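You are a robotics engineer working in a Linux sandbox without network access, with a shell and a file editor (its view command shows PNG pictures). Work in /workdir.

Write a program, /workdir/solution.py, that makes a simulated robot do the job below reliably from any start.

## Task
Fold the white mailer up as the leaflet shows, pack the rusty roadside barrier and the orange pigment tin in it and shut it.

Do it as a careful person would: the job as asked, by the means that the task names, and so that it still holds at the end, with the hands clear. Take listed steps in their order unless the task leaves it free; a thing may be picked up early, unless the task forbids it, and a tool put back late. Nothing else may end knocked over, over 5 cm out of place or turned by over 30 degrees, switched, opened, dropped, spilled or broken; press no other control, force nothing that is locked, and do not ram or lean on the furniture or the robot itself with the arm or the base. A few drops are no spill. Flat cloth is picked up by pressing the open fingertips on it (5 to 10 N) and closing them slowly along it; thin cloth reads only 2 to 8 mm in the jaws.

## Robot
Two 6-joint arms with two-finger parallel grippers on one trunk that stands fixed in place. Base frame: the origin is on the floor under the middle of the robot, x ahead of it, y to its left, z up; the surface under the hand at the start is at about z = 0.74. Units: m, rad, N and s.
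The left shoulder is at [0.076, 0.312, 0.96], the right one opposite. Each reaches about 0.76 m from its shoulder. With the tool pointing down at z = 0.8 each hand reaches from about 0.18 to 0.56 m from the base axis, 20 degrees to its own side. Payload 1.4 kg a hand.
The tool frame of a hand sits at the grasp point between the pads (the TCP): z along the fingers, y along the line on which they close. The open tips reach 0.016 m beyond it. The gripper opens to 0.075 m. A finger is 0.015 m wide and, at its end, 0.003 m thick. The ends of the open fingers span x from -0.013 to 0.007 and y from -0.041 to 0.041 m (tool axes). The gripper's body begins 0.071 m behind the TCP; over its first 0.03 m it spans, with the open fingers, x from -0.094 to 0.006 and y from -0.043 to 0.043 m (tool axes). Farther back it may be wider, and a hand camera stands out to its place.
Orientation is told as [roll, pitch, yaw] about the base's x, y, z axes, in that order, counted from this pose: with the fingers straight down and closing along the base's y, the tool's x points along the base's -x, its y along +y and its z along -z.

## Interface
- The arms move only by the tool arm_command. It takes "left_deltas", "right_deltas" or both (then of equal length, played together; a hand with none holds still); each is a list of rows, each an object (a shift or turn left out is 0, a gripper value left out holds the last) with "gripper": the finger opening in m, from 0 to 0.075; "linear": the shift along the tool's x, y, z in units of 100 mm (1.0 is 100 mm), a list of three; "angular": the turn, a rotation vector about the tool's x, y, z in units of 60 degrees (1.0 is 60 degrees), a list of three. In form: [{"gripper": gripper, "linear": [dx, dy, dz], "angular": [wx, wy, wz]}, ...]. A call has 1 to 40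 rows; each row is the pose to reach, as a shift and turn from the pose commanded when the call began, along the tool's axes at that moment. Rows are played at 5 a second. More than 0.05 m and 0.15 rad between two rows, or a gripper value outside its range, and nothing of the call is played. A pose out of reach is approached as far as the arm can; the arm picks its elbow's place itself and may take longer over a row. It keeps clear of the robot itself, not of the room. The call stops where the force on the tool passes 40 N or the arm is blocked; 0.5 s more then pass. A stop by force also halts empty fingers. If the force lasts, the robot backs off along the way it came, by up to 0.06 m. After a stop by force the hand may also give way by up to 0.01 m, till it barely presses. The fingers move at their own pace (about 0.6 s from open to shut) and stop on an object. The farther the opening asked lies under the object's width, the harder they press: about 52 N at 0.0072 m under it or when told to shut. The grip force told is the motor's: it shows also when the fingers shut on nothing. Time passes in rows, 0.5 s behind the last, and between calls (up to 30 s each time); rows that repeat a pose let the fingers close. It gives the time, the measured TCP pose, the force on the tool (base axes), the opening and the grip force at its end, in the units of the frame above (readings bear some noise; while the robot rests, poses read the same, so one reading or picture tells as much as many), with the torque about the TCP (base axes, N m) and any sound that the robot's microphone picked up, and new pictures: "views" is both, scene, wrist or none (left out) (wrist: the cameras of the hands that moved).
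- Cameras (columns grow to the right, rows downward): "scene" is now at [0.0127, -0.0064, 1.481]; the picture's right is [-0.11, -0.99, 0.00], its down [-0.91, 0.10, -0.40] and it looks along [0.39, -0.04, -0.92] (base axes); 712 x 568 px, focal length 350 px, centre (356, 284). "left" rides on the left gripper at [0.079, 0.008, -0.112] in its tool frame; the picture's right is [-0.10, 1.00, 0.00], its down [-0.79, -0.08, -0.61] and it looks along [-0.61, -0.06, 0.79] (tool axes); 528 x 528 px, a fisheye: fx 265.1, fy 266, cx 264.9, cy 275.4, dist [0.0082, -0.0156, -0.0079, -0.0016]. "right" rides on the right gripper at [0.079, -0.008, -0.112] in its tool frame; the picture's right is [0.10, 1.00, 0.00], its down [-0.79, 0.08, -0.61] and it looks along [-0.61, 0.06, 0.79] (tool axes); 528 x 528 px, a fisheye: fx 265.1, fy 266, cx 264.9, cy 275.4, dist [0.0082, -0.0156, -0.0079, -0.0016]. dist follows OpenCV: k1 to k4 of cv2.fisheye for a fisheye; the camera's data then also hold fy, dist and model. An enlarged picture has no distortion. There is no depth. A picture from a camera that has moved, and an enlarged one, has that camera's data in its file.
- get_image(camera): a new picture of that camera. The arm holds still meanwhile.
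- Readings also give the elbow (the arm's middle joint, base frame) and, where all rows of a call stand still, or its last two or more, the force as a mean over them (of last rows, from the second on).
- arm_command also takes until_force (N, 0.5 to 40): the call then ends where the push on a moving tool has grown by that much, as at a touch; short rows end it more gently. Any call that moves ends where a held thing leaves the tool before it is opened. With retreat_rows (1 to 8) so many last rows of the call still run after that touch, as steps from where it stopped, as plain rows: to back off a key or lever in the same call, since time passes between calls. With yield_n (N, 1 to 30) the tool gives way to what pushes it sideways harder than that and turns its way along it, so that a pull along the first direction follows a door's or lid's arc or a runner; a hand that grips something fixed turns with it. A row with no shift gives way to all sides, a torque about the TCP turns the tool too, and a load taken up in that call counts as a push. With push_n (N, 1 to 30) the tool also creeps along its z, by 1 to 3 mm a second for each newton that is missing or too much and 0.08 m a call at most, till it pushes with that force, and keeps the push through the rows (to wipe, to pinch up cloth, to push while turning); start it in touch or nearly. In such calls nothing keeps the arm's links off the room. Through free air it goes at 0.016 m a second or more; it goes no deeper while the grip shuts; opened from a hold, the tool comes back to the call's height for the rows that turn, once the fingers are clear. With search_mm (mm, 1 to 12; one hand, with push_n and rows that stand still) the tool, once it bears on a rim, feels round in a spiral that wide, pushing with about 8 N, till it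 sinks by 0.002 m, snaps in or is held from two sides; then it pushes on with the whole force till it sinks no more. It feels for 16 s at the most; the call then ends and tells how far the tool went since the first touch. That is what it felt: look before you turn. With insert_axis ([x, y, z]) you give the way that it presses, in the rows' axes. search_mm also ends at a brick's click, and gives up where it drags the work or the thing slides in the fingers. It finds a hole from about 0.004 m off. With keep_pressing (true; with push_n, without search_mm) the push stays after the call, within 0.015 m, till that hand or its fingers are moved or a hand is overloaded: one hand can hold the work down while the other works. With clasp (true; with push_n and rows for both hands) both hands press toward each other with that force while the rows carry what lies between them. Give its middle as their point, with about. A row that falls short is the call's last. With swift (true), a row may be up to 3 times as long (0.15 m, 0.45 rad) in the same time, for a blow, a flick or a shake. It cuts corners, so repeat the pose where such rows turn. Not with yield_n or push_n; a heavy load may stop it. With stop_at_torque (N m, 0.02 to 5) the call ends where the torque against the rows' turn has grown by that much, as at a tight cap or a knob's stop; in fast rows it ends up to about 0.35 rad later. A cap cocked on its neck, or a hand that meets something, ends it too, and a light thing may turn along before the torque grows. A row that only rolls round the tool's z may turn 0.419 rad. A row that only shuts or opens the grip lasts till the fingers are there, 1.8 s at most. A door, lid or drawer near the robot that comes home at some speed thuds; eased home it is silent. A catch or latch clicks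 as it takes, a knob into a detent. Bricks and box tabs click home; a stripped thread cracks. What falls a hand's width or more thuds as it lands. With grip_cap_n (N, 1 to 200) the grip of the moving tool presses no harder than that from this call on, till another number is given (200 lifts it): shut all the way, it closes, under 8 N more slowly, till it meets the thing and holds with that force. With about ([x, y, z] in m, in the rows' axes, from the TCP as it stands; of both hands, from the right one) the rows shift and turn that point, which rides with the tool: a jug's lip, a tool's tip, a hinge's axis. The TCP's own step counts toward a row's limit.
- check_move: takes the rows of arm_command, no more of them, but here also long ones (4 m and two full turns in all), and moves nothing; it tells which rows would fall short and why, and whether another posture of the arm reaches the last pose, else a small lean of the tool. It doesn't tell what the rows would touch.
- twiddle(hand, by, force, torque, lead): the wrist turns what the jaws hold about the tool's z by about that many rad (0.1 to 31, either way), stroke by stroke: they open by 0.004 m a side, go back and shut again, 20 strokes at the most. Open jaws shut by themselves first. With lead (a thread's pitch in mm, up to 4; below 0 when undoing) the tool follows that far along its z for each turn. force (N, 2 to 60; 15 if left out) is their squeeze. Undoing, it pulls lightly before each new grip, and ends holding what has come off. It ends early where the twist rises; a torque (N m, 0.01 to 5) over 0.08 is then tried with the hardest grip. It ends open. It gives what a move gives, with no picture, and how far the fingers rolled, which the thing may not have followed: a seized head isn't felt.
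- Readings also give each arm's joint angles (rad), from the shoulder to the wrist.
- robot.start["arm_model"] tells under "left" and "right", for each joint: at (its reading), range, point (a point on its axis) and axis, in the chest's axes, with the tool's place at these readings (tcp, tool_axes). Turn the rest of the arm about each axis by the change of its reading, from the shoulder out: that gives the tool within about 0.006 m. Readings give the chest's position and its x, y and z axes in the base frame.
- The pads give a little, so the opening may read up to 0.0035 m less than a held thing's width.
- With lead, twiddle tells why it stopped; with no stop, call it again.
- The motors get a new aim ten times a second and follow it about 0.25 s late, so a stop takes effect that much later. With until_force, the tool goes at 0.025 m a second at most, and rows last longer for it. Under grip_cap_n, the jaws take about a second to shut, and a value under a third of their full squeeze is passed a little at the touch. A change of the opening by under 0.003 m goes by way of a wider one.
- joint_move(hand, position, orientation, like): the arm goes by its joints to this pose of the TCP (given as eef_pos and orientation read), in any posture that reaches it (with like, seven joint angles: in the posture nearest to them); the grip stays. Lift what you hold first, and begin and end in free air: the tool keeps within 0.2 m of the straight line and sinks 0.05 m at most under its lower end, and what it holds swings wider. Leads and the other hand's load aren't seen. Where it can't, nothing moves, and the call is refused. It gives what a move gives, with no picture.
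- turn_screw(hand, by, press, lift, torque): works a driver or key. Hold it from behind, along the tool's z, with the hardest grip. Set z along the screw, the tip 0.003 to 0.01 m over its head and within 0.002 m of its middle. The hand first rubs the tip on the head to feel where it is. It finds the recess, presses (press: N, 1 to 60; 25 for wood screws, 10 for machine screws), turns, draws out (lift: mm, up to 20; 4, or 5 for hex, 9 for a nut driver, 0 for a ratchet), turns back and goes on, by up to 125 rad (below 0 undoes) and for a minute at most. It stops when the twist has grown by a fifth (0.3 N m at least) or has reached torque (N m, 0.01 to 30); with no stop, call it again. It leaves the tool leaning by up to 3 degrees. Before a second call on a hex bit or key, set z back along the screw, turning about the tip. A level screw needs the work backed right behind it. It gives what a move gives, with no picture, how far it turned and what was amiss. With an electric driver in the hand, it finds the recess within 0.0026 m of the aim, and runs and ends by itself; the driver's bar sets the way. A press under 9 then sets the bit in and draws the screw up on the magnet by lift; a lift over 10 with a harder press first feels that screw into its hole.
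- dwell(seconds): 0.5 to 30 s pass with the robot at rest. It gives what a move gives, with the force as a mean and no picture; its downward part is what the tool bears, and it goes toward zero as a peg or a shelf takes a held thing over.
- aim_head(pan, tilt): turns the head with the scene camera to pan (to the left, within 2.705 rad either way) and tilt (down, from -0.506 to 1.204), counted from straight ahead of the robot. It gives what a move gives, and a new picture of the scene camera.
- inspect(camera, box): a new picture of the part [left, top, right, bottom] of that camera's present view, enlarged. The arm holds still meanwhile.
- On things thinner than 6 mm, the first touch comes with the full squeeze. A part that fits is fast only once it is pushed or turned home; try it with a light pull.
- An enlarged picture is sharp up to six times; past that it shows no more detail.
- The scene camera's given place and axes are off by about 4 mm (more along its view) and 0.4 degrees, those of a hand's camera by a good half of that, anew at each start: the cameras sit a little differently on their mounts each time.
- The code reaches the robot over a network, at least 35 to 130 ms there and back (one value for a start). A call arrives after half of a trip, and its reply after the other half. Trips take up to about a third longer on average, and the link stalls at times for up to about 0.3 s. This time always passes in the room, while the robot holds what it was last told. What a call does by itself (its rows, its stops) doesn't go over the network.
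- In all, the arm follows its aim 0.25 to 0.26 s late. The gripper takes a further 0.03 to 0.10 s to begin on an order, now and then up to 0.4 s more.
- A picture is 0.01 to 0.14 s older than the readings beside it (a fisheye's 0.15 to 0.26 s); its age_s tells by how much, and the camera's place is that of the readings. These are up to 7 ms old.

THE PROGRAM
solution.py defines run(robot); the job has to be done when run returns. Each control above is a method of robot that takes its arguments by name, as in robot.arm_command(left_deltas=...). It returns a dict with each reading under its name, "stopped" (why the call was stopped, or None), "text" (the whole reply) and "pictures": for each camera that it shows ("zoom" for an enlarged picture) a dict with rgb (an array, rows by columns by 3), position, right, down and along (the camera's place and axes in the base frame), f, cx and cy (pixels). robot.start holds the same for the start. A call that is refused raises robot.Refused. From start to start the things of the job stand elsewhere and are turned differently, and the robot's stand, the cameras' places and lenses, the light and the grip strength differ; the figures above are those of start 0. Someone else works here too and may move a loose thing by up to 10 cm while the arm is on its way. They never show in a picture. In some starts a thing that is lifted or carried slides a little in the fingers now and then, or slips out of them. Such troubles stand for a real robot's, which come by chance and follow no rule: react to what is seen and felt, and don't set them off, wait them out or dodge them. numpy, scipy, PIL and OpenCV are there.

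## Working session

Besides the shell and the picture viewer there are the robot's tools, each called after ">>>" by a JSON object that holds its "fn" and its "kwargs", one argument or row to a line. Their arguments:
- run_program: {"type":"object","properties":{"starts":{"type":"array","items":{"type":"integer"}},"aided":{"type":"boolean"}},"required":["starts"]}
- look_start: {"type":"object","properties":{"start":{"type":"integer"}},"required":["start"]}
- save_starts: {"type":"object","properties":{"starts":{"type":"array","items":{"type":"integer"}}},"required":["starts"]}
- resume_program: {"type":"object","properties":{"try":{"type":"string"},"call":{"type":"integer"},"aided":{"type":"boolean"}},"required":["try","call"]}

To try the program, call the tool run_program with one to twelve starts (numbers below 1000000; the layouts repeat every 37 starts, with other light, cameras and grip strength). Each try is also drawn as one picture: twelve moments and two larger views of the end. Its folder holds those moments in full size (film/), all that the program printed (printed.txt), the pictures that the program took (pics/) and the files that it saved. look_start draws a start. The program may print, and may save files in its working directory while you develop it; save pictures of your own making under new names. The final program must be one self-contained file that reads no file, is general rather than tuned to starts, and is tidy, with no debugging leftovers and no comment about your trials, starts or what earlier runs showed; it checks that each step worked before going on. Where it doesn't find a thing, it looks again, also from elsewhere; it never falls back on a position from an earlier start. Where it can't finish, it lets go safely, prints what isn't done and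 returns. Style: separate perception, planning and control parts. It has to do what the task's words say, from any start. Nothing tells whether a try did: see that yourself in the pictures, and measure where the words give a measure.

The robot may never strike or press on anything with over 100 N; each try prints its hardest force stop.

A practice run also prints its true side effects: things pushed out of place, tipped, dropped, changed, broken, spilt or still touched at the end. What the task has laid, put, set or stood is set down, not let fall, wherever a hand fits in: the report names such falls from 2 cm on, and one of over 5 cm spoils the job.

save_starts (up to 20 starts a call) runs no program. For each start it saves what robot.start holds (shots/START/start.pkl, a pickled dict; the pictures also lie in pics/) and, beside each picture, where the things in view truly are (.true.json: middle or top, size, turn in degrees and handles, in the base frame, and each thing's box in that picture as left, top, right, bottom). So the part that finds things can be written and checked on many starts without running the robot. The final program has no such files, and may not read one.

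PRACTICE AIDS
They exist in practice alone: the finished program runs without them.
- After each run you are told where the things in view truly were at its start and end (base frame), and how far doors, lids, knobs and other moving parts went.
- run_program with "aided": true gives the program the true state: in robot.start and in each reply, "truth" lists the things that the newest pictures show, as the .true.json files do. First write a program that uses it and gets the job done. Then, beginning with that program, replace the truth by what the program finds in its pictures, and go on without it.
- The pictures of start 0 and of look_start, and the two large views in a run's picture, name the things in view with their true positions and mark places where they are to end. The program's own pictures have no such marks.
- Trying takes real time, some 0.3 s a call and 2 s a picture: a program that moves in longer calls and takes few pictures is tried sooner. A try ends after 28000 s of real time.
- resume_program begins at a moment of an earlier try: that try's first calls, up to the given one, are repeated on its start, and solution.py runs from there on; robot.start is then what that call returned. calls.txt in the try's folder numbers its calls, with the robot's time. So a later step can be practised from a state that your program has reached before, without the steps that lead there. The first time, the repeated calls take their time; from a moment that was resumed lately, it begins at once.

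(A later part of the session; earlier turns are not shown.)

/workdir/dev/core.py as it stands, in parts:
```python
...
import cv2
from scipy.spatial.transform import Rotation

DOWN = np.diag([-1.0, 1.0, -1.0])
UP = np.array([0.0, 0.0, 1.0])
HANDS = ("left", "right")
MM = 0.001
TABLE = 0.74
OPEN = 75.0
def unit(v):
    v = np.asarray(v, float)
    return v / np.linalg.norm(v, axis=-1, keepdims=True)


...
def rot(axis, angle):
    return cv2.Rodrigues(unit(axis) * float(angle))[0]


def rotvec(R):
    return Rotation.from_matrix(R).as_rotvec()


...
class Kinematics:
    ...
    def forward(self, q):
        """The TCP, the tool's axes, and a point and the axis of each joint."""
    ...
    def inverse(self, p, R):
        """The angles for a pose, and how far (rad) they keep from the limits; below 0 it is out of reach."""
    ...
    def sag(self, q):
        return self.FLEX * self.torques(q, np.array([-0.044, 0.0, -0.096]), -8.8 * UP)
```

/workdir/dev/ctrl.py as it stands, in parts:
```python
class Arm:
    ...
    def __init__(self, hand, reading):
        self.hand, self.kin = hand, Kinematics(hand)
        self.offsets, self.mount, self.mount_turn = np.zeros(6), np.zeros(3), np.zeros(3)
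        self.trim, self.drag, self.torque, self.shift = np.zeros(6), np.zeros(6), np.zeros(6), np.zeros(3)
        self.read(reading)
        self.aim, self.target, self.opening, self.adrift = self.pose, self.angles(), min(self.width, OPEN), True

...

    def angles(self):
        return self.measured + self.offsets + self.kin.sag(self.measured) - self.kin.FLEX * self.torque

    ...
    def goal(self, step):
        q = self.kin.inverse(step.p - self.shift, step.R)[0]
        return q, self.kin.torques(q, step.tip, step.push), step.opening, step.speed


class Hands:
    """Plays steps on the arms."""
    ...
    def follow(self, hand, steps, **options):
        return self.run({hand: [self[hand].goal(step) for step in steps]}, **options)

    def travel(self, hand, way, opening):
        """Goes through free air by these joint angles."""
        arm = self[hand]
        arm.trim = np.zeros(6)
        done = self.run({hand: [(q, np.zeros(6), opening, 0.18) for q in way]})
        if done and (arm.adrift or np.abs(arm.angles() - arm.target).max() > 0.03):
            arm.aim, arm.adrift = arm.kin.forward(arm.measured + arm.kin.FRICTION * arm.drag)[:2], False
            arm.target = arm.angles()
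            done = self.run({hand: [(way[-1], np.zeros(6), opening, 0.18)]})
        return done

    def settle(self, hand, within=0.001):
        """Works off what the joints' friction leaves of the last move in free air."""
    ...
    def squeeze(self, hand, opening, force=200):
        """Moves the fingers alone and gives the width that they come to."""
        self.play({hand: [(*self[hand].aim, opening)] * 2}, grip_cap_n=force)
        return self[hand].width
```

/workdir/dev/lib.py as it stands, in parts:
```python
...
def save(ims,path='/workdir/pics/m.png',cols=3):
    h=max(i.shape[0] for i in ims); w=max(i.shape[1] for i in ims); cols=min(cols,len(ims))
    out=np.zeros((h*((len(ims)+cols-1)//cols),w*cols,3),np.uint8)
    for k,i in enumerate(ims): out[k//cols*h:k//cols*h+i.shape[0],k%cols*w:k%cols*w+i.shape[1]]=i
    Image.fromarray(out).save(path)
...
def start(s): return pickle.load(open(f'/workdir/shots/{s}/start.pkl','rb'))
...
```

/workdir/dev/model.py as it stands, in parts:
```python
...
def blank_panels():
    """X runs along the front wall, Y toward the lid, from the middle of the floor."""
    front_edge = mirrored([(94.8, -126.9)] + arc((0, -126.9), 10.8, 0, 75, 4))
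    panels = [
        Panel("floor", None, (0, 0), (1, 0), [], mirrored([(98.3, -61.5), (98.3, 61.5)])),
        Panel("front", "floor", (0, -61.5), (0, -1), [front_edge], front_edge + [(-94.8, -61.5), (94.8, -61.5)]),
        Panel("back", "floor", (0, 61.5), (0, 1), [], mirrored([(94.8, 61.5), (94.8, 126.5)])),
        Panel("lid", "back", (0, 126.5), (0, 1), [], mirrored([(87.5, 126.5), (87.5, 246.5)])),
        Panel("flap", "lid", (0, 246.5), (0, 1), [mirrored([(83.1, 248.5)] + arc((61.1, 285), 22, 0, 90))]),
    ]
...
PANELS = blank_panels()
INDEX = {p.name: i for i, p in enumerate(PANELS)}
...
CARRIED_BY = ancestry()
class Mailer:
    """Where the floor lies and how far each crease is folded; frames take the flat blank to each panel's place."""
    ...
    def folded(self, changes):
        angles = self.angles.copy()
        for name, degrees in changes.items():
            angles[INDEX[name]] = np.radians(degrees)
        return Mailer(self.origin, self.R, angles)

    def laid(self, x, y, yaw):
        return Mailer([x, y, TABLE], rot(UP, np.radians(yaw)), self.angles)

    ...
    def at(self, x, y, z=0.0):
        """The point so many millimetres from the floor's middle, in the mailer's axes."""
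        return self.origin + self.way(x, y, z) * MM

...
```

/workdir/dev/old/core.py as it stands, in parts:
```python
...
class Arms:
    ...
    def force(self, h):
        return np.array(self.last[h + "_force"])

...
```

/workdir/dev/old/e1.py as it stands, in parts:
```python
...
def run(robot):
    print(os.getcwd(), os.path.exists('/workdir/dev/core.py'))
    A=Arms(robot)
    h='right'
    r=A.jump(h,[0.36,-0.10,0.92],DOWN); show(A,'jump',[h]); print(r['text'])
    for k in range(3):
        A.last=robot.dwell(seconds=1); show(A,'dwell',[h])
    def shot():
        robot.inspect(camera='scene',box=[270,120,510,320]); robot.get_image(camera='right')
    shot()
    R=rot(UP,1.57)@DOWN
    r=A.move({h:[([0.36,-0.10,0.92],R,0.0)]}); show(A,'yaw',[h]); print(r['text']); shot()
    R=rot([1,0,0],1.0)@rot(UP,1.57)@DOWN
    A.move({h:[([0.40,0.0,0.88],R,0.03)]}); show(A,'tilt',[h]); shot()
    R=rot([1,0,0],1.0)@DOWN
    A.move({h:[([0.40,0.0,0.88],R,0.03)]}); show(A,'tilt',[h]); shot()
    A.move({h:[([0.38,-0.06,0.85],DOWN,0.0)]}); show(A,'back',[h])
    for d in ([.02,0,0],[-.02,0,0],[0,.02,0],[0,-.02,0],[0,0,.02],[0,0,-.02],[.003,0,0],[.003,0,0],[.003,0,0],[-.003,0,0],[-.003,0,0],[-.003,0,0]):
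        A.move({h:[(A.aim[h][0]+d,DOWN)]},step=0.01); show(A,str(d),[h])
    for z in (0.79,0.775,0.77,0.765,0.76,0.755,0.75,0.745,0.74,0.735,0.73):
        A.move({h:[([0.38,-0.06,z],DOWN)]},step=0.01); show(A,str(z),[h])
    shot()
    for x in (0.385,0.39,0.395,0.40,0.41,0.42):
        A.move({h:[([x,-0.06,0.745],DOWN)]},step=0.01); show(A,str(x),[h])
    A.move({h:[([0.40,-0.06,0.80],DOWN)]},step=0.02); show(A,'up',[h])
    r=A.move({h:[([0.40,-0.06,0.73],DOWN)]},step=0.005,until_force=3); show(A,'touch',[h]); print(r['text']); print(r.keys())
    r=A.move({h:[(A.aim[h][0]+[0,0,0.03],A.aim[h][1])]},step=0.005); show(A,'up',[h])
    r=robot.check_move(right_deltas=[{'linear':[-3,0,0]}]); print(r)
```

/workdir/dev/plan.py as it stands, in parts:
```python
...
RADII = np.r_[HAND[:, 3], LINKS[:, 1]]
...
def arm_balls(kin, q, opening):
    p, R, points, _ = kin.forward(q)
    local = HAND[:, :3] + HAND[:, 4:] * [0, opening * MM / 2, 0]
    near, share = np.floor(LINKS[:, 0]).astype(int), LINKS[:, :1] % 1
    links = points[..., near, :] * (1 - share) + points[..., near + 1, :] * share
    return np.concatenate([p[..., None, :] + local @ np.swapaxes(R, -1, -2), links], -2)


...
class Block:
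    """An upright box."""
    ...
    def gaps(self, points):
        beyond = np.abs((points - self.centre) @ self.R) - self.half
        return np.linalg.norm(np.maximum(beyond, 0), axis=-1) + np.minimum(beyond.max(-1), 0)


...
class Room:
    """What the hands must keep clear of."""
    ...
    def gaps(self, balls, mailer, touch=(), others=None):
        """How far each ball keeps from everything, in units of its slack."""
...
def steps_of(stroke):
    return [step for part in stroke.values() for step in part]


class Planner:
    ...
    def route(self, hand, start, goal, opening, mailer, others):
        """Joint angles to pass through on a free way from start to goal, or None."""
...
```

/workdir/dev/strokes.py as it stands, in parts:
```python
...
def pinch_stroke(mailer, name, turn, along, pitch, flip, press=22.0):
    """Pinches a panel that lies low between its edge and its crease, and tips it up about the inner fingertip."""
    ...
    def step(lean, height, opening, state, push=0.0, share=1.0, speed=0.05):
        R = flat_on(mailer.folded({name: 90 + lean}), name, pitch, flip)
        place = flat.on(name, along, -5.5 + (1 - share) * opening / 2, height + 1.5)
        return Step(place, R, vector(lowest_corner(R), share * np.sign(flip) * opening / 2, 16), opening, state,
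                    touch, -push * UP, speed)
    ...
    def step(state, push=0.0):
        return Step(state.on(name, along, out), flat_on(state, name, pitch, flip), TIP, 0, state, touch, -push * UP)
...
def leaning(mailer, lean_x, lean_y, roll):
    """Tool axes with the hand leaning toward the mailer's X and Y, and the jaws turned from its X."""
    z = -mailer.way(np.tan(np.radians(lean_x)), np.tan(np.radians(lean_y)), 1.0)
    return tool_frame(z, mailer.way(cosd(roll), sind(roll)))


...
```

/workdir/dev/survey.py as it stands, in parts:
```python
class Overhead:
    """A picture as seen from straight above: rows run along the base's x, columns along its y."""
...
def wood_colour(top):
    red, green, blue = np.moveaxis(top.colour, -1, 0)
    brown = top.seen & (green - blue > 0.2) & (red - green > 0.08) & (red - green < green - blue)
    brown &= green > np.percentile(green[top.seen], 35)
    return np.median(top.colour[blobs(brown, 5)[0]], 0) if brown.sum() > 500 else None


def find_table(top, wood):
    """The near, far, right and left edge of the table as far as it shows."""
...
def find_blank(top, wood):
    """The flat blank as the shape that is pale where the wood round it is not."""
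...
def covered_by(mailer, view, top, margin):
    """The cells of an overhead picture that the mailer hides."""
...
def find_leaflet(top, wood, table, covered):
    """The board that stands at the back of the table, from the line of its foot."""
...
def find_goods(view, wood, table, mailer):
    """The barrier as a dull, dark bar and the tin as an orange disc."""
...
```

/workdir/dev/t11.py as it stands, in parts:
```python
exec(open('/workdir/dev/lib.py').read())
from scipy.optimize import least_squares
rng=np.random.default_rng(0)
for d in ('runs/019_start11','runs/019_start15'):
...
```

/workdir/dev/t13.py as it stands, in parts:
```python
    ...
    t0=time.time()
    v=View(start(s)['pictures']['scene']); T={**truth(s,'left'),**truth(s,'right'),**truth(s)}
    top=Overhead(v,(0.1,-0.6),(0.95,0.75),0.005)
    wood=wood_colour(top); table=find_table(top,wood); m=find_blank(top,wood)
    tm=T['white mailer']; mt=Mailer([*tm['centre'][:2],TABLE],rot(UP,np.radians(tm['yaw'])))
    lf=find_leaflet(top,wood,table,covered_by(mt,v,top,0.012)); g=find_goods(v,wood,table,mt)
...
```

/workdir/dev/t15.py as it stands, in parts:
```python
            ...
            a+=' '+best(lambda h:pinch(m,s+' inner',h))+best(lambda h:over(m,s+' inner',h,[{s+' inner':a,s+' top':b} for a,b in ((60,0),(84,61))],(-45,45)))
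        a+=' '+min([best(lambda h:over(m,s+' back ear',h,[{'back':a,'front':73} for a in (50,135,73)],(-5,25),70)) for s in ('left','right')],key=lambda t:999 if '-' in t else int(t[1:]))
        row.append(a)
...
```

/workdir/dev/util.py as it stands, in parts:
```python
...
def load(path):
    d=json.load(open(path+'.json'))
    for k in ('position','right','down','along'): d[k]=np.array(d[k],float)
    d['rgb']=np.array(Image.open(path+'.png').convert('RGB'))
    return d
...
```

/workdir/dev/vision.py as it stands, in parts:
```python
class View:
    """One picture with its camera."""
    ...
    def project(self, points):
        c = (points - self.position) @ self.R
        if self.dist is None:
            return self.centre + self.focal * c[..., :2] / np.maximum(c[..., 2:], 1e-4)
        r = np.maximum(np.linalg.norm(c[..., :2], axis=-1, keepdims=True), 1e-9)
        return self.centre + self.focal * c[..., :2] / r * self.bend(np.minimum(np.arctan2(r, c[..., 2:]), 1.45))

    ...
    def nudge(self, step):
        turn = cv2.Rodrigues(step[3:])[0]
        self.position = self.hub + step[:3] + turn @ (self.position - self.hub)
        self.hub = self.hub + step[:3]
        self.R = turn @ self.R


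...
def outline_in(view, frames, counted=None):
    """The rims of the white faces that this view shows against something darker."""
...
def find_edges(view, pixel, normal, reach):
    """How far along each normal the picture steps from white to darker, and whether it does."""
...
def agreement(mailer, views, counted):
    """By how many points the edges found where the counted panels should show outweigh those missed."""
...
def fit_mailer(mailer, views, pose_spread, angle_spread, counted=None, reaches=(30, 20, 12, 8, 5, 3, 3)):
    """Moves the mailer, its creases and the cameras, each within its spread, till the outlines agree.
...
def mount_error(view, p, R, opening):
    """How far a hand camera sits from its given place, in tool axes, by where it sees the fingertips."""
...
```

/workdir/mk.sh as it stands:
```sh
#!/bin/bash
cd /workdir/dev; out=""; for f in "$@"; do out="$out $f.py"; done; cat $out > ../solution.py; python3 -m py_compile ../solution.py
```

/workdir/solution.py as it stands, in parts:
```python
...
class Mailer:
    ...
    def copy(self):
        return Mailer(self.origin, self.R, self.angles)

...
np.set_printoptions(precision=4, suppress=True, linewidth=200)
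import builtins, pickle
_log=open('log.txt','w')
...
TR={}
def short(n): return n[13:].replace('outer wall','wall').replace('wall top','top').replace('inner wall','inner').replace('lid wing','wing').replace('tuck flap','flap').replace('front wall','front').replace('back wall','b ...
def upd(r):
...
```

```bash
cd /workdir; cat > dev/eyes.py <<'E'


ON_TABLE = np.array([0.006, 0.006, 0.0, 0.0, 0.0, 0.04])
IN_AIR = np.array([0.006, 0.006, 0.006, 0.1, 0.1, 0.04])
CUT_AT_START = np.zeros(len(PANELS))


def camera_pose(kin, q, errors, seat):
    """Where a hand camera is at these read angles; errors are the joints' offsets and the mount's shift and turn."""
    p, R = kin.forward(q + errors[:6] + kin.sag(q))[:2]
    R_seat = R @ cv2.Rodrigues(errors[9:12])[0]
    return p + R @ errors[6:9] + R_seat @ seat[0], R_seat @ seat[1]


class Eyes:
    """Takes pictures and places their cameras by what is known of their errors."""

    def __init__(self, robot, hands):
        self.robot, self.hands = robot, hands
        self.seats, self.errors, self.head, self.head_error = {}, {}, None, np.zeros(6)
        for hand in HANDS:
            view, (p, R) = View(robot.start["pictures"][hand]), hands[hand].pose
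            self.seats[hand], self.errors[hand] = ((view.position - p) @ R, R.T @ view.R), np.zeros(12)

    def mask_arms(self, view):
        mask = np.zeros(view.blocked.shape, np.uint8)
        for arm in self.hands.arms.values():
            balls = arm_balls(arm.kin, arm.angles(), arm.width)
            sight = balls - view.position
            shown = (unit(sight) @ view.R[:, 2] > 0.15) & (np.linalg.norm(sight, axis=1) > RADII + 0.045)
            centres = view.project(balls)
            sizes = view.focal[0] * (RADII + 0.002) / np.maximum(sight @ view.R[:, 2], 0.02)
            if view.dist is not None:
                sizes = view.focal[0] * (RADII + 0.002) / np.linalg.norm(sight, axis=1)
            for centre, size in zip(centres[shown], sizes[shown]):
                cv2.circle(mask, np.round(centre).astype(int).tolist(), int(size), 1, -1)
        dark = cv2.blur(view.rgb.max(2), (5, 5)) < 0.28 * np.percentile(view.rgb.max(2), 90)
        view.blocked = cv2.dilate(mask | dark, np.ones((3, 3))) > 0
        return view

    def raw(self, hand):
        """A picture of a hand's camera as given, and the arm's read angles that go with it."""
        view = View(self.robot.get_image(camera=hand)["pictures"][hand])
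        R = view.R @ self.seats[hand][1].T
        return view, self.hands[hand].kin.inverse(view.position - R @ self.seats[hand][0], R)[0]

    def placed(self, hand, view, q):
        arm = self.hands[hand]
        view.position, view.R = camera_pose(arm.kin, q - arm.kin.FLEX * arm.torque, self.errors[hand], self.seats[hand])
        view.hub = view.position - view.R @ self.seats[hand][1].T @ self.seats[hand][0]
        view.spread = np.array([0.0015, 0.0015, 0.0015, 0.006, 0.006, 0.006])
        return self.mask_arms(view)

    def wrist(self, hand):
        return self.placed(hand, *self.raw(hand))

    def corrected(self, picture):
        view = View(picture)
        view.nudge(self.head_error)
        view.spread = np.array([0.0015, 0.0015, 0.0015, 0.0015, 0.0015, 0.002])
        return self.mask_arms(view)

    def scene(self, pan=None, tilt=None):
        reply = self.robot.get_image(camera="scene") if pan is None else self.robot.aim_head(pan=pan, tilt=tilt)
        self.head = self.corrected(reply["pictures"]["scene"])
        return self.head

    def close_up(self, points, margin=15):
        """The part of the scene camera's view round these points, enlarged."""
        pixels = self.head.project(points)
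        size = np.array(self.head.rgb.shape[1::-1])
        half = min(((np.ptp(pixels, axis=0) + 2 * margin) / size).max(), 1.0) * size / 2
        centre = np.clip((pixels.min(0) + pixels.max(0)) / 2, half, size - half)
        box = np.round(np.r_[centre - half, centre + half]).astype(int).tolist()
        return self.corrected(self.robot.inspect(camera="scene", box=box)["pictures"]["zoom"])

    def learn_mount(self, hand, view, q):
        arm = self.hands[hand]
        error = mount_error(view, *arm.kin.forward(q)[:2], arm.width * MM)
        if error is not None:
            self.errors[hand][6:9] = error
        return error

    def sight(self, hand, view, q, mailer):
        """Where a hand camera is in the mailer's axes, or None if it doesn't show the mailer well."""
        self.placed(hand, view, q).spread = np.array([0.01, 0.01, 0.01, 0.06, 0.06, 0.06])
        _, agreed, expected = fit_mailer(mailer, [view], np.zeros(6), CUT_AT_START, reaches=(36, 30, 20, 12, 8, 5, 3, 3))
        if agreed.sum() < max(90, 0.6 * expected.sum()):
            return None
        return hand, q, (view.position - mailer.origin) @ mailer.R, mailer.R.T @ view.R

    def calibrate(self, sights, mailer, mounts):
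        """Finds the joints' offsets, the mounts' errors and the mailer's place that explain these sights."""
        spread = np.r_[[0.015] * 3, [0.08] * 3, 0.0006, 0.0006, 0.002, [0.005] * 3]
        prior = np.r_[np.concatenate([np.r_[np.zeros(6), mounts[hand], np.zeros(3)] for hand in HANDS]), 0, 0, 0]

        def moved(x):
            return mailer.laid(*(mailer.origin[:2] + x[24:26]), mailer.yaw + np.degrees(x[26]))

        def misses(x):
            blank, rows = moved(x), [(x - prior) / np.r_[spread, spread, 0.01, 0.01, 0.04]]
            for hand, q, position, R in sights:
                seat, errors = self.seats[hand], x[12 * HANDS.index(hand):][:12]
                p_model, R_model = camera_pose(self.hands[hand].kin, q, errors, seat)
                to_tcp = -seat[1].T @ seat[0]
                rows.append((p_model + R_model @ to_tcp - blank.origin - blank.R @ (position + R @ to_tcp)) / 0.0012)
                rows.append(rotvec(R_model @ (blank.R @ R).T) / 0.006)
            return np.concatenate(rows)
        x = least_squares(misses, prior, loss="soft_l1", x_scale=0.01).x
        for i, hand in enumerate(HANDS):
            self.errors[hand] = x[12 * i:12 * i + 12]
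            self.hands[hand].reoffset(self.errors[hand][:6])
        return moved(x)

    def calibrate_head(self, mailer):
        view = self.close_up(corners_of(mailer))
        position, R = view.position, view.R
        view.spread = np.array([0.004, 0.004, 0.006, 0.007, 0.007, 0.007])
        _, agreed, expected = fit_mailer(mailer, [view], np.zeros(6), CUT_AT_START)
        if agreed.sum() > 0.5 * expected.sum():
            turn = view.R @ R.T @ cv2.Rodrigues(self.head_error[3:])[0]
            self.head_error = np.r_[self.head_error[:3] + view.position - position, rotvec(turn)]

    def track(self, mailer, views, unsure, pose_spread=ON_TABLE):
        """The mailer as these views show it, and the share of its edges that agree.

        unsure gives for some creases the angles between which they are searched.
        """
        loose = CARRIED_BY[:, [INDEX[name] for name in unsure]].any(1)
        angle_spread = np.where(mailer.angles != 0, 0.06, 0.01)
        cameras = [(v.position, v.R, v.hub) for v in views]
        mailer = fit_mailer(mailer, views, pose_spread, angle_spread / 2, ~loose)[0]
        for name, (low, high) in unsure.items():
            tried = np.arange(low, high + 1, 1.5)
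            scores = [agreement(mailer.folded({name: a}), views, CARRIED_BY[:, INDEX[name]])
                      - abs(a - mailer[name]) / 15 for a in tried]
            mailer = mailer.folded({name: tried[np.argmax(scores)]})
            angle_spread[INDEX[name]] = 0.06
        for view, camera in zip(views, cameras):
            view.position, view.R, view.hub = camera
        return fit_mailer(mailer, views, pose_spread, angle_spread, reaches=(10, 8, 5, 3, 3))
E
python3 - <<'E'
s=open('/workdir/dev/core.py').read()
s=s.replace("from scipy.spatial","from scipy.optimize import least_squares\nfrom scipy.spatial")
open('/workdir/dev/core.py','w').write(s)
s=open('/workdir/dev/model.py').read()
s+='''

def corners_of(mailer):
    return np.vstack([p.outline @ R[:, :2].T + t for p, (R, t) in zip(PANELS, mailer.frames)])
'''
open('/workdir/dev/model.py','w').write(s)
s=open('/workdir/dev/ctrl.py').read()
s=s.replace("self.offsets, self.mount, self.mount_turn = np.zeros(6), np.zeros(3), np.zeros(3)","self.offsets = np.zeros(6)")
s=s.replace('''    def angles(self):''','''    def reoffset(self, offsets):
        self.target, self.offsets = self.target + offsets - self.offsets, offsets

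    def angles(self):''')
s=s.replace('''        done = self.run({hand: [(q, np.zeros(6), opening, 0.18) for q in way]})''','''        done = self.run({hand: [(q, np.zeros(6), opening, 0.18) for q in way + way[-1:]]})''')
open('/workdir/dev/ctrl.py','w').write(s)
s=open('/workdir/dev/plan.py').read()
s+='''
    def lookouts(self, hand, mailer, count):
        """Postures, as unlike as may be, from which the hand's camera sees the mailer well."""
        kin, n = self.kin[hand], 6000
        p = mailer.origin + self.random.uniform((-0.2, -0.25, 0.09), (0.1, 0.25, 0.17), (n, 3))
        R = leaning(mailer, *self.random.uniform((-45, -45, -180), (45, 45, 180), (n, 3)).T)
        q, margin = kin.inverse(p, R)
        camera, sight = p + R @ [0.08, 0, -0.11], R @ [-0.45, 0, 0.89]
        aside = np.linalg.norm(camera + sight * (TABLE - camera[:, 2:]) / sight[:, 2:] - mailer.at(0, 40), axis=1)
        q = q[np.argsort(aside + (margin < 0.15) + (sight[:, 2] > -0.5))[:min(300, np.sum(margin > 0.15) // 4)]]
        q = q[self.room.gaps(arm_balls(kin, q, OPEN), mailer).min(1) > 2.5]
        chosen = [q[0]]
        while len(chosen) < count:
            apart = np.linalg.norm((q[:, None] - chosen) * [2, 2, 2, 1.5, 1.5, 0.7], axis=2)
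            chosen.append(q[apart.min(1).argmax()])
        return chosen[:1] + sorted(chosen[1:], key=lambda posture: posture[5])
'''
open('/workdir/dev/plan.py','w').write(s)
E
cat > dev/work.py <<'E'


class Stuck(Exception):
    """A step can't be done."""


def other(hand):
    return HANDS[1 - HANDS.index(hand)]


class Workplace:
    """What the robot knows of the table, and its ways to look and to get about."""

    def __init__(self, robot):
        self.hands, self.room = Hands(robot), Room()
        self.eyes, self.planner = Eyes(robot, self.hands), Planner(self.room)
        self.mailer = self.wood = self.table = None

    def obstacle(self, hand):
        """The other arm as it stands."""
        arm = self.hands[other(hand)]
        return arm_balls(arm.kin, arm.angles(), arm.width), RADII

    def go(self, hand, q, opening):
        arm = self.hands[hand]
        way = self.planner.route(hand, arm.target, q, max(opening, arm.width), self.mailer, self.obstacle(hand))
        if way is None or not self.hands.travel(hand, way, opening):
            raise Stuck(f"the {hand} hand finds no free way")

    def go_to(self, hand, step):
        self.hands[hand].shift = np.zeros(3)
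        self.go(hand, self.hands[hand].goal(step)[0], step.opening)

    def park(self, hand):
        kin = self.hands[hand].kin
        self.go(hand, kin.inverse(np.array([0.17, 0.55 * kin.side, 1.0]), rot(UP, 0.9 * kin.side) @ DOWN)[0], OPEN)

    def survey(self):
        """Finds the table, the blank, the leaflet and the goods with the arms out of the way."""
        for hand in HANDS:
            self.park(hand)
        for pan, tilt in ((0.0, 1.15), (0.3, 1.1), (-0.3, 1.1)):
            view = self.eyes.scene(pan, tilt)
            top = Overhead(view, (0.1, -0.6), (0.95, 0.75), 0.005)
            self.wood = wood_colour(top)
            self.mailer = None if self.wood is None else find_blank(top, self.wood)
            if self.mailer is not None:
                break
        else:
            raise Stuck("the flat mailer isn't to be seen")
        self.table = near, far, right, left = find_table(top, self.wood)
        leaflet = find_leaflet(top, self.wood, self.table, covered_by(self.mailer, view, top, 0.02))
        self.room.blocks["next table"] = Block((0.6, right - 0.33, TABLE), (0.8, 0.6, 0.18))
        self.room.blocks["leaflet"] = leaflet or Block((far - 0.11, right + 0.24, 0.875), (0.26, 0.5, 0.27))
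        self.room.blocks.update(find_goods(view, self.wood, self.table, self.mailer))

    def calibrate(self):
        """Learns the errors of both arms and all cameras from the outline of the flat blank."""
        sights, mounts = [], {}
        for hand in HANDS:
            measured = []
            for q in self.planner.lookouts(hand, self.mailer, 6):
                self.go(hand, q, OPEN)
                view, read = self.eyes.raw(hand)
                measured += [e for e in [self.eyes.learn_mount(hand, view, read)] if e is not None]
                mounts[hand] = np.median(measured, 0) if measured else np.zeros(3)
                sight = self.eyes.sight(hand, view, read, self.mailer)
                if sight is not None:
                    sights.append(sight)
                    self.mailer = self.eyes.calibrate(sights, self.mailer, {h: mounts.get(h, np.zeros(3)) for h in HANDS})
            self.park(hand)
        self.eyes.calibrate_head(self.mailer)
        return sights

    def look(self, hand=None, unsure=None, pose_spread=ON_TABLE, scene=True):
        """Brings the mailer's state up to date, and the place of the hand that looks."""
        views = [self.eyes.wrist(hand)] if hand else []
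        hub = views[0].hub if hand else None
        if scene:
            views.append(self.eyes.close_up(corners_of(self.mailer)))
        self.mailer, agreed, expected = self.eyes.track(self.mailer, views, unsure or {}, pose_spread)
        if hand:
            self.hands[hand].shift = views[0].hub - hub
        return views, agreed, expected
E
cat > dev/dbg.py <<'E'

np.set_printoptions(precision=3, suppress=True, linewidth=220)
import builtins, pickle, os, time, sys, traceback
from PIL import Image
_log=open('log.txt','w')
def print(*a,**k): builtins.print(*a,**k,file=_log,flush=True)
TR={}
def short(n): return n[13:].replace('outer wall','wall').replace('wall top','top').replace('inner wall','inner').replace('lid wing','wing').replace('tuck flap','flap').replace('front wall','front').replace('back wall','back')
def ab(n): return n.replace('left ','L').replace('right ','R').replace('front ear','fe').replace('back ear','be').replace(' ','')
class Spy:
    def __init__(s,robot,n=0): s.r=robot; s.n=n; s.start=robot.start; s.Refused=robot.Refused; s.fresh={}; s.t=0; s.upd(robot.start)
    def upd(s,r):
        s.t=r.get('time',s.t)
        for t in r.get('truth',[]):
            k=short(t['name']) if 'now' in t else t['name']; TR[k]=t['now'] if 'now' in t else t; s.fresh[k]=s.n
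    def __getattr__(s,name):
        f=getattr(s.r,name)
        def call(**k):
            r=f(**k); s.n+=1; s.upd(r)
            if r.get('stopped'): print(f'   !! call {s.n} stopped:',r['stopped'])
            if r.get('sound'): print(f'   ~~ call {s.n} sound:',r['sound'])
            return r
        return call
SPY=None
def truth_line(m=None):
    out=[f"{ab(k)}={TR[k]:.0f}{'' if SPY.fresh[k]==SPY.n else '?'}" for k in INDEX if k in TR and abs(TR[k])>1.5]
    t=TR.get('white mailer')
    if t: out.append(f"@{t['centre'][0]*1000:.0f},{t['centre'][1]*1000:.0f},{t['yaw']:.0f}"+(f" z{t['centre'][2]*1000-741:.0f} tilt{t['tilt']}" if t['tilt'] or t['centre'][2]>0.7425 else ''))
    return ' '.join(out)
def est_line(m): return ' '.join(f"{ab(k)}={m[k]:.0f}" for k in INDEX if abs(m[k])>1.5)+f" @{m.origin[0]*1000:.1f},{m.origin[1]*1000:.1f},{m.yaw:.1f}"
def overlay(view,m):
    im=view.rgb.copy(); im[view.blocked]=im[view.blocked]*0.6+[0,0,60]
    panel,place,pix,nor=outline_in(view,m.frames)
    if len(pix):
      off,f=find_edges(view,pix,nor,3)
      for p,o,ff in zip(pix,off,f): cv2.circle(im,tuple(np.round(p*16).astype(int).tolist()),16,(0,200,0) if ff and abs(o)<1.5 else (255,0,0),-1,cv2.LINE_AA,4)
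    return im
def tell(J,h,tag):
    a=J.hands[h]; m=J.mailer; R=a.kin.forward(a.angles())[1]
    loc=lambda p:np.round((p-m.origin)@m.R*1000).astype(int).tolist()
    e=(a.place()-a.kin.forward(a.target)[0]-a.shift)@m.R*1000
    print(f"  [{SPY.n}] {tag} {h[0].upper()} tip{loc(a.place(TIP))} err{np.round(e).astype(int).tolist()} w={a.width:.1f} F{np.round(a.force@m.R).astype(int).tolist()} |",truth_line())
def snap(J,h=None,scene=True):
    if h: J.eyes.wrist(h)
    if scene: J.eyes.close_up(corners_of(J.mailer))
def instrument(cls):
    look=cls.look
    def look2(s,hand=None,unsure=None,*a,**k):
        before=s.mailer; shots=[]; track=s.eyes.track
        def tr(m,views,*aa):
            pickle.dump((m,[{**v.__dict__,'bright':None} for v in views],aa,{k:TR[k] for k in TR if SPY.fresh[k]>=SPY.n-2}),open(f'look{SPY.n:03}.pkl','wb')); return track(m,views,*aa)
        s.eyes.track=tr
        try: r=look(s,hand,unsure,*a,**k)
        finally: del s.eyes.track
        views,ag,ex=r; ims=[overlay(v,s.mailer) for v in views]; H=max(i.shape[0] for i in ims)
        Image.fromarray(np.hstack([np.pad(i,((0,H-i.shape[0]),(0,0),(0,0))) for i in ims])).save(f'ov{SPY.n:03}.jpg',quality=88)
        print(f"  [{SPY.n}] look {ag.sum():.0f}/{ex.sum():.0f}",'' if not hand else np.round(s.hands[hand].shift*1000,1),est_line(s.mailer),'|',truth_line())
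        return r
    cls.look=look2
    choose=Planner.choose
    def choose2(s,hand,build,ranges,*a,**k):
        c,v=choose(s,hand,build,ranges,*a,**k)
        if not getattr(s,'quiet',0): print(f"  plan {hand[0].upper()} {c:.1f}",' '.join(f'{k}={x:.0f}' for k,x in v.items()))
        return c,v
    Planner.choose=choose2
def checkpoint(J,name):
    r=J.hands.robot; rep=J.hands.reply; J.hands.robot=J.eyes.robot=None; J.hands.reply={k:v for k,v in rep.items() if k!='pictures'}
    pickle.dump((J,SPY.n,dict(TR)),open(f'cp_{name}.pkl','wb')); J.hands.robot=J.eyes.robot=r
    print(f'== {name} call {SPY.n} t={SPY.t:.0f} real={time.time()-T0:.0f}')
T0=time.time()
def begin(robot,cls):
    """new job, or the one of /workdir/resume.txt when resumed"""
    global SPY
    if robot.start.get('time',0)>0.5:
        path=open('/workdir/resume.txt').read().strip(); J,n,tr=pickle.load(open(path,'rb'))
        SPY=Spy(robot,n); TR.update(tr); SPY.fresh={k:0 for k in TR}; J.hands.robot=J.eyes.robot=SPY; J.__class__=cls
        return J,path.split('cp_')[-1][:-4]
    SPY=Spy(robot); return cls(SPY),None
class _Un(pickle.Unpickler):
    def find_class(s,mod,name): return globals()[name] if name in globals() and isinstance(globals()[name],type) and mod==__name__ else super().find_class(mod,name)
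def stages(robot,cls,todo,until=None):
    instrument(cls); J,done=begin(robot,cls); names=[n for n,_ in todo]
    try:
        for n,f in todo[names.index(done)+1 if done else 0:]:
            print('>>',n); f(J); checkpoint(J,n)
            if n==until: break
    except Exception: print(traceback.format_exc()[-900:])
if __name__ not in sys.modules or sys.modules[__name__].__dict__ is not globals():
    import types
    _m=types.ModuleType('sol'); sys.modules['sol']=_m
    for _k,_v in list(globals().items()):
        if isinstance(_v,type) and _v.__module__ in (__name__,'builtins') and _k[0].isupper() and not hasattr(builtins,_k): _v.__module__='sol'; setattr(_m,_k,_v)
E
cat > dev/e10.py <<'E'
def cal(J):
    s=J.calibrate(); print(len(s),'sights',[(h,np.degrees(J.eyes.errors[h][:6]).round(1),(J.eyes.errors[h][6:9]*1000).round(1)) for h in HANDS],J.eyes.head_error*1000)
    J.look()
def sur(J):
    J.survey(); print(np.round(J.table,3),est_line(J.mailer),{k:(b.centre.round(3).tolist(),round(np.degrees(b.yaw))) for k,b in J.room.blocks.items()})
def run(robot):
    stages(robot,Workplace,[('survey',sur),('cal',cal)])
E
./mk.sh core model vision survey plan strokes ctrl eyes work dbg e10
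```

```text
(no output)
```

>>> {"fn": "run_program", "kwargs": {
  "starts": [2,7],
  "aided": true
}}

```text
start 2: the program ran to its end; ended at 9 s after 5 calls; force stops 0; side effects: none; picture: runs/020_start2/film.png
truly, at the start (base frame, m): white mailer middle [0.426, 0.18, 0.741], turned -42.0 degrees; rusty roadside barrier middle [0.4, -0.359, 0.752], turned 166.0 degrees; white mailer inside top [0.429, 0.183, 0.743], turned -42.0 degrees; orange pigment tin middle [0.401, -0.219, 0.749], turned 87.0 degrees; white mailer right front ear middle [0.454, 0.03, 0.741], turned to -0.0 degrees (shut 90.0, open 0.0); white mailer left inner wall middle [0.277, 0.317, 0.741], turned to 0.0 degrees (shut 90.0, open 0.0); white mailer left wall top middle [0.303, 0.293, 0.741], turned to 0.0 degrees (shut 90.0, open 0.0); white mailer left back ear middle [0.398, 0.331, 0.741], turned to 0.0 degrees (shut 90.0, open 0.0); white mailer left outer wall middle [0.329, 0.269, 0.741], turned to 0.0 degrees (shut 90.0, open 0.0); mailer leaflet middle [0.687, -0.216, 0.873], turned -95.0 degrees; white mailer front wall middle [0.363, 0.111, 0.741], turned to 0.0 degrees (shut 90.0, open 0.0); white mailer left lid wing middle [0.47, 0.394, 0.741], turned to 0.0 degrees (shut 90.0, open 0.0); white mailer right inner wall middle [0.576, 0.044, 0.741], turned to 0.0 degrees (shut 90.0, open 0.0); white mailer right wall top middle [0.549, 0.068, 0.741], turned to 0.0 degrees (shut 90.0, open 0.0); white mailer right outer wall middle [0.523, 0.092, 0.741], turned to 0.0 degrees (shut 90.0, open 0.0); white mailer left front ear middle [0.273, 0.194, 0.741], turned to -0.0 degrees (shut 90.0, open 0.0)
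truly, at the end (base frame, m): white mailer middle [0.426, 0.18, 0.741], turned -42.0 degrees; rusty roadside barrier middle [0.4, -0.359, 0.752], turned 166.0 degrees; white mailer inside top [0.429, 0.183, 0.743], turned -42.0 degrees; orange pigment tin middle [0.401, -0.219, 0.749], turned 87.0 degrees; green rag middle [0.377, -0.574, 0.761], its own corners [[0.382, -0.514, 0.742], [0.295, -0.549, 0.742], [0.452, -0.553, 0.764], [0.479, -0.562, 0.741]], 24% lying open; white mailer left inner wall middle [0.277, 0.317, 0.741], turned to 0.0 degrees (shut 90.0, open 0.0); white mailer left wall top middle [0.303, 0.293, 0.741], turned to 0.0 degrees (shut 90.0, open 0.0); white mailer left back ear middle [0.398, 0.331, 0.741], turned to 0.0 degrees (shut 90.0, open 0.0); white mailer left outer wall middle [0.329, 0.269, 0.741], turned to 0.0 degrees (shut 90.0, open 0.0); white mailer left lid wing middle [0.47, 0.394, 0.741], turned to 0.0 degrees (shut 90.0, open 0.0)
truly, parts that move: white mailer right front ear turns from 90 (shut) to 0 (open) degrees: -0 at the start, -0 to -0 on the way, -0 at the end; white mailer left inner wall turns from 90 (shut) to 0 (open) degrees: 0 at the start, 0 to 0 on the way, 0 at the end; white mailer left wall top turns from 90 (shut) to 0 (open) degrees: 0 at the start, 0 to 0 on the way, 0 at the end; white mailer left back ear turns from 90 (shut) to 0 (open) degrees: 0 at the start, 0 to 0 on the way, 0 at the end; white mailer left outer wall turns from 90 (shut) to 0 (open) degrees: 0 at the start, 0 to 0 on the way, 0 at the end; white mailer front wall turns from 90 (shut) to 0 (open) degrees: 0 at the start, 0 to 0 on the way, 0 at the end; white mailer left lid wing turns from 90 (shut) to 0 (open) degrees: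 0 at the start, 0 to 0 on the way, 0 at the end; white mailer right inner wall turns from 90 (shut) to 0 (open) degrees: 0 at the start, 0 to 0 on the way, 0 at the end

start 7: the program ran to its end; ended at 8 s after 5 calls; force stops 0; side effects: none; picture: runs/020_start7/film.png
truly, at the start (base frame, m): white mailer middle [0.291, 0.37, 0.741], turned -86.0 degrees; rusty roadside barrier middle [0.319, -0.105, 0.752], turned -80.0 degrees; white mailer inside top [0.295, 0.37, 0.743], turned -86.0 degrees; orange pigment tin middle [0.299, 0.043, 0.749], turned -137.0 degrees; green rag middle [0.277, -0.374, 0.761], its own corners [[0.282, -0.313, 0.742], [0.195, -0.349, 0.742], [0.352, -0.353, 0.764], [0.379, -0.362, 0.741]], 24% lying open; white mailer right outer wall middle [0.3, 0.239, 0.741], turned to 0.0 degrees (shut 90.0, open 0.0); white mailer right front ear middle [0.207, 0.241, 0.741], turned to -0.0 degrees (shut 90.0, open 0.0); white mailer right wall top middle [0.302, 0.203, 0.741], turned to 0.0 degrees (shut 90.0, open 0.0); orange t-shirt middle [0.522, -0.422, 0.784], its own corners (two of the hem, then the upper outer ends) [[0.428, -0.43, 0.743], [0.533, -0.403, 0.742], [0.442, -0.551, 0.752], [0.453, -0.363, 0.741]], the middle of its top edge [0.632, -0.454, 0.745], 12% lying open; white mailer front wall middle [0.198, 0.364, 0.741], turned to 0.0 degrees (shut 90.0, open 0.0); white mailer right back ear middle [0.392, 0.253, 0.741], turned to 0.0 degrees (shut 90.0, open 0.0); white mailer right inner wall middle [0.304, 0.168, 0.741], turned to 0.0 degrees (shut 90.0, open 0.0); white mailer back wall middle [0.385, 0.375, 0.741], turned to -0.0 degrees (shut 90.0, open 0.0); white mailer left outer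 wall middle [0.283, 0.5, 0.741], turned to 0.0 degrees (shut 90.0, open 0.0); white mailer left front ear middle [0.191, 0.486, 0.741], turned to -0.0 degrees (shut 90.0, open 0.0); white mailer right lid wing middle [0.485, 0.27, 0.741], turned to 0.0 degrees (shut 90.0, open 0.0)
truly, at the end (base frame, m): white mailer middle [0.291, 0.37, 0.741], turned -86.0 degrees; rusty roadside barrier middle [0.319, -0.105, 0.752], turned -80.0 degrees; white mailer inside top [0.295, 0.37, 0.743], turned -86.0 degrees; orange pigment tin middle [0.299, 0.043, 0.749], turned -137.0 degrees; white mailer left front ear middle [0.191, 0.486, 0.741], turned to -0.0 degrees (shut 90.0, open 0.0); white mailer left wall top middle [0.281, 0.536, 0.741], turned to 0.0 degrees (shut 90.0, open 0.0); white mailer left inner wall middle [0.279, 0.571, 0.741], turned to 0.0 degrees (shut 90.0, open 0.0); white mailer left outer wall middle [0.283, 0.5, 0.741], turned to 0.0 degrees (shut 90.0, open 0.0); white mailer front wall middle [0.198, 0.364, 0.741], turned to 0.0 degrees (shut 90.0, open 0.0); green rag middle [0.277, -0.374, 0.761], its own corners [[0.282, -0.313, 0.742], [0.195, -0.349, 0.742], [0.352, -0.353, 0.764], [0.379, -0.362, 0.741]], 24% lying open; white mailer left back ear middle [0.376, 0.498, 0.741], turned to 0.0 degrees (shut 90.0, open 0.0); white mailer back wall middle [0.385, 0.375, 0.741], turned to -0.0 degrees (shut 90.0, open 0.0); white mailer right front ear middle [0.207, 0.241, 0.741], turned to -0.0 degrees (shut 90.0, open 0.0); white mailer left lid wing middle [0.471, 0.492, 0.741], turned to 0.0 degrees (shut 90.0, open 0.0); white mailer right outer wall middle [0.3, 0.239, 0.741], turned to 0.0 degrees (shut 90.0, open 0.0); white mailer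 lid middle [0.477, 0.381, 0.741], turned to -0.0 degrees (shut 90.0, open 0.0)
truly, parts that move: white mailer right outer wall turns from 90 (shut) to 0 (open) degrees: 0 at the start, 0 to 0 on the way, 0 at the end; white mailer right front ear turns from 90 (shut) to 0 (open) degrees: -0 at the start, -0 to -0 on the way, -0 at the end; white mailer right wall top turns from 90 (shut) to 0 (open) degrees: 0 at the start, 0 to 0 on the way, 0 at the end; white mailer front wall turns from 90 (shut) to 0 (open) degrees: 0 at the start, 0 to 0 on the way, 0 at the end; white mailer right back ear turns from 90 (shut) to 0 (open) degrees: 0 at the start, 0 to 0 on the way, 0 at the end; white mailer right inner wall turns from 90 (shut) to 0 (open) degrees: 0 at the start, 0 to 0 on the way, 0 at the end; white mailer back wall turns from 90 (shut) to 0 (open) degrees: -0 at the start, -0 to -0 on the way, -0 at the end; white mailer left outer wall turns from 90 (shut) to 0 (open) degrees: 0 at the start, 0 to 0 on the way, 0 at the end
```

```bash
cd /workdir; cat > last.sh <<'E'
#!/bin/bash
# last.sh [width] [tail]
cd /workdir; n=$(ls runs | tail -1 | cut -c1-3); for d in runs/${n}_*; do echo "### $d"; cat $d/log.txt $d/printed.txt | cut -c1-${1:-240} | tail -n ${2:-200}; done
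E
./last.sh
```

```text
### runs/020_start2
>> survey
[ 0.265  0.85  -0.485  0.42 ]  @430.0,180.0,-42.0 {'next table': ([0.6, -0.815, 0.74], 0), 'leaflet': ([0.706, -0.217, 0.875], -4), 'barrier': ([0.412, -0.36, 0.752], 166), 'tin': ([0.404, -0.215, 0.749], 0)}
Traceback (most recent call last):
  File "solution.py", line 1312, in stages
    print('>>',n); f(J); checkpoint(J,n)
                         ~~~~~~~~~~^^^^^
  File "solution.py", line 1295, in checkpoint
    pickle.dump((J,SPY.n,dict(TR)),open(f'cp_{name}.pkl','wb')); J.hands.robot=J.eyes.robot=r
    ~~~~~~~~~~~^^^^^^^^^^^^^^^^^^^^^^^^^^^^^^^^^^^^^^^^^^^^^^^^
_pickle.PicklingError: Can't pickle <class '<run_path>.Workplace'>: import of module '<run_path>' failed

### runs/020_start7
>> survey
[ 0.2    0.73  -0.28   0.625]  @295.0,375.0,-87.0 {'next table': ([0.6, -0.61, 0.74], 0), 'leaflet': ([0.623, -0.053, 0.875], -2), 'barrier': ([0.323, -0.1, 0.752], 100), 'tin': ([0.295, 0.047, 0.749], 0)}
Traceback (most recent call last):
  File "solution.py", line 1312, in stages
    print('>>',n); f(J); checkpoint(J,n)
                         ~~~~~~~~~~^^^^^
  File "solution.py", line 1295, in checkpoint
    pickle.dump((J,SPY.n,dict(TR)),open(f'cp_{name}.pkl','wb')); J.hands.robot=J.eyes.robot=r
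    ~~~~~~~~~~~^^^^^^^^^^^^^^^^^^^^^^^^^^^^^^^^^^^^^^^^^^^^^^^^
_pickle.PicklingError: Can't pickle <class '<run_path>.Workplace'>: import of module '<run_path>' failed
```

```bash
cd /workdir; python3 - <<'E'
s=open('/workdir/dev/dbg.py').read()
s=s[:s.index("if __name__ not in sys.modules")]
a=s.index('class _Un'); b=s.index('def stages'); s=s[:a]+s[b:]
s=s.replace("    instrument(cls); J,done","    register(); instrument(cls); J,done")
s+='''def register():
    import types
    m=types.ModuleType('sol'); sys.modules['sol']=m; mine=Mailer.__module__
    for k,v in list(globals().items()):
        if isinstance(v,type) and v.__module__==mine: v.__module__='sol'; setattr(m,k,v)
'''
open('/workdir/dev/dbg.py','w').write(s)
E
cat > dev/job.py <<'E'


class Job(Workplace):
    def best(self, build, ranges, hands=HANDS, beside=None):
        """The hand and the values with which a stroke is done best, or None; build takes the mailer first."""
        plans = [(*self.planner.choose(hand, lambda **v: build(self.mailer, **v), ranges, beside), hand) for hand in hands]
        cost, values, hand = min(plans, key=lambda plan: plan[0])
        return (hand, lambda mailer: build(mailer, **values)) if cost < 100 else None

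    def approach(self, plan, what, pose_spread=ON_TABLE):
        """Goes to where a stroke begins and fits the stroke to what the hand sees from there."""
        if plan is None:
            raise Stuck(f"no hand can get at {what}")
        hand, build = plan
        self.go_to(hand, steps_of(build(self.mailer))[0])
        self.look(hand, pose_spread=pose_spread, scene=False)
        return hand, build(self.mailer)

    def pinch(self, name, turn=45, hands=HANDS):
        spots = GRIP_SPOTS[name.split()[-1]]
        plan = self.best(lambda m, **v: pinch_stroke(m, name, turn, **v),
                         dict(along=(*spots, 0, 60), pitch=(-35, 35, 0, 12), flip=FLIP), hands)
        hand, stroke = self.approach(plan, name)
        rest = self.mailer[name]
        self.hands.follow(hand, stroke["hover"])
        self.hands.settle(hand)
        tell(self, hand, "hover")
        self.hands.follow(hand, stroke["land"])
        tell(self, hand, "land")
        width = self.hands.squeeze(hand, 40, 12)
        tell(self, hand, "shut")
        for step in stroke["tip"]:
            step.opening = 40
            self.hands.follow(hand, [step])
            tell(self, hand, "tip")
        self.hands.follow(hand, stroke["leave"], grip_cap_n=200)
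        self.mailer = stroke["leave"][-1].mailer
        self.look(hand, {name: (rest - 3, self.mailer[name] + 25)})
        return hand
E
cat > dev/e10.py <<'E'
def cal(J):
    s=J.calibrate(); print(len(s),'sights',[(h,np.degrees(J.eyes.errors[h][:6]).round(1),(J.eyes.errors[h][6:9]*1000).round(1)) for h in HANDS],J.eyes.head_error*1000)
    J.look()
def sur(J):
    J.survey(); print(np.round(J.table,3),est_line(J.mailer),{k:(b.centre.round(3).tolist(),round(np.degrees(b.yaw))) for k,b in J.room.blocks.items()})
def passes(name,n=3):
    def f(J):
        for i in range(n):
            J.pinch(name)
    return f
def run(robot):
    stages(robot,Job,[('survey',sur),('cal',cal),('front',passes('front'))])
E
echo './mk.sh core model vision survey plan strokes ctrl eyes work job dbg "$@"' > mkd.sh; chmod +x mkd.sh; ./mkd.sh e10
```

```text
(no output)
```

>>> {"fn": "run_program", "kwargs": {
  "starts": [2],
  "aided": true
}}

```text
start 2: the program ran to its end; ended at 171 s after 79 calls; force stops 0; side effects: none; picture: runs/021_start2/film.png
truly, at the start (base frame, m): white mailer middle [0.426, 0.18, 0.741], turned -42.0 degrees; rusty roadside barrier middle [0.4, -0.359, 0.752], turned 166.0 degrees; white mailer inside top [0.429, 0.183, 0.743], turned -42.0 degrees; orange pigment tin middle [0.401, -0.219, 0.749], turned 87.0 degrees; white mailer right front ear middle [0.454, 0.03, 0.741], turned to -0.0 degrees (shut 90.0, open 0.0); white mailer left inner wall middle [0.277, 0.317, 0.741], turned to 0.0 degrees (shut 90.0, open 0.0); white mailer left wall top middle [0.303, 0.293, 0.741], turned to 0.0 degrees (shut 90.0, open 0.0); white mailer left back ear middle [0.398, 0.331, 0.741], turned to 0.0 degrees (shut 90.0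, open 0.0); white mailer left outer wall middle [0.329, 0.269, 0.741], turned to 0.0 degrees (shut 90.0, open 0.0); mailer leaflet middle [0.687, -0.216, 0.873], turned -95.0 degrees; white mailer front wall middle [0.363, 0.111, 0.741], turned to 0.0 degrees (shut 90.0, open 0.0); white mailer left lid wing middle [0.47, 0.394, 0.741], turned to 0.0 degrees (shut 90.0, open 0.0); white mailer right inner wall middle [0.576, 0.044, 0.741], turned to 0.0 degrees (shut 90.0, open 0.0); white mailer right wall top middle [0.549, 0.068, 0.741], turned to 0.0 degrees (shut 90.0, open 0.0); white mailer right outer wall middle [0.523, 0.092, 0.741], turned to 0.0 degrees (shut 90.0, open 0.0); white mailer left front ear middle [0.273, 0.194, 0.741], turned to -0.0 degrees (shut 90.0, open 0.0)
truly, at the end (base frame, m): white mailer middle [0.424, 0.178, 0.742], turned -42.0 degrees; rusty roadside barrier middle [0.4, -0.359, 0.752], turned 166.0 degrees; white mailer inside top [0.427, 0.181, 0.743], turned -42.0 degrees; orange pigment tin middle [0.401, -0.219, 0.749], turned 87.0 degrees; white mailer front wall middle [0.361, 0.108, 0.742], turned to 0.1 degrees (shut 90.0, open 0.0); white mailer left outer wall middle [0.327, 0.266, 0.742], turned to 0.0 degrees (shut 90.0, open 0.0); white mailer left front ear middle [0.271, 0.191, 0.742], turned to 0.1 degrees (shut 90.0, open 0.0); white mailer back wall middle [0.488, 0.247, 0.742], turned to -0.0 degrees (shut 90.0, open 0.0); white mailer left wall top middle [0.301, 0.29, 0.742], turned to -0.0 degrees (shut 90.0, open 0.0); white mailer right outer wall middle [0.521, 0.09, 0.742], turned to 0.0 degrees (shut 90.0, open 0.0); white mailer right front ear middle [0.453, 0.027, 0.742], turned to 0.0 degrees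 (shut 90.0, open 0.0); white mailer left back ear middle [0.396, 0.329, 0.742], turned to 0.0 degrees (shut 90.0, open 0.0); white mailer left inner wall middle [0.275, 0.313, 0.742], turned to -0.0 degrees (shut 90.0, open 0.0); white mailer right back ear middle [0.577, 0.164, 0.742], turned to 0.0 degrees (shut 90.0, open 0.0); white mailer right wall top middle [0.548, 0.066, 0.742], turned to -0.0 degrees (shut 90.0, open 0.0); white mailer lid middle [0.55, 0.316, 0.742], turned to 0.0 degrees (shut 90.0, open 0.0)
truly, parts that move: white mailer right front ear turns from 90 (shut) to 0 (open) degrees: -0 at the start, -0 to -0 on the way, 0 at the end; white mailer left inner wall turns from 90 (shut) to 0 (open) degrees: 0 at the start, 0 to 0 on the way, -0 at the end; white mailer left wall top turns from 90 (shut) to 0 (open) degrees: 0 at the start, 0 to 0 on the way, -0 at the end; white mailer left back ear turns from 90 (shut) to 0 (open) degrees: 0 at the start, 0 to 0 on the way, 0 at the end; white mailer left outer wall turns from 90 (shut) to 0 (open) degrees: 0 at the start, 0 to 0.2 on the way, 0 at the end; white mailer front wall turns from 90 (shut) to 0 (open) degrees: 0 at the start, 0 to 7.7 on the way, 0.1 at the end; white mailer left lid wing turns from 90 (shut) to 0 (open) degrees: 0 at the start, 0 to 0 on the way, 0 at the end; white mailer right inner wall turns from 90 (shut) to 0 (open) degrees: 0 at the start, 0 to 0 on the way, -0 at the end
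```

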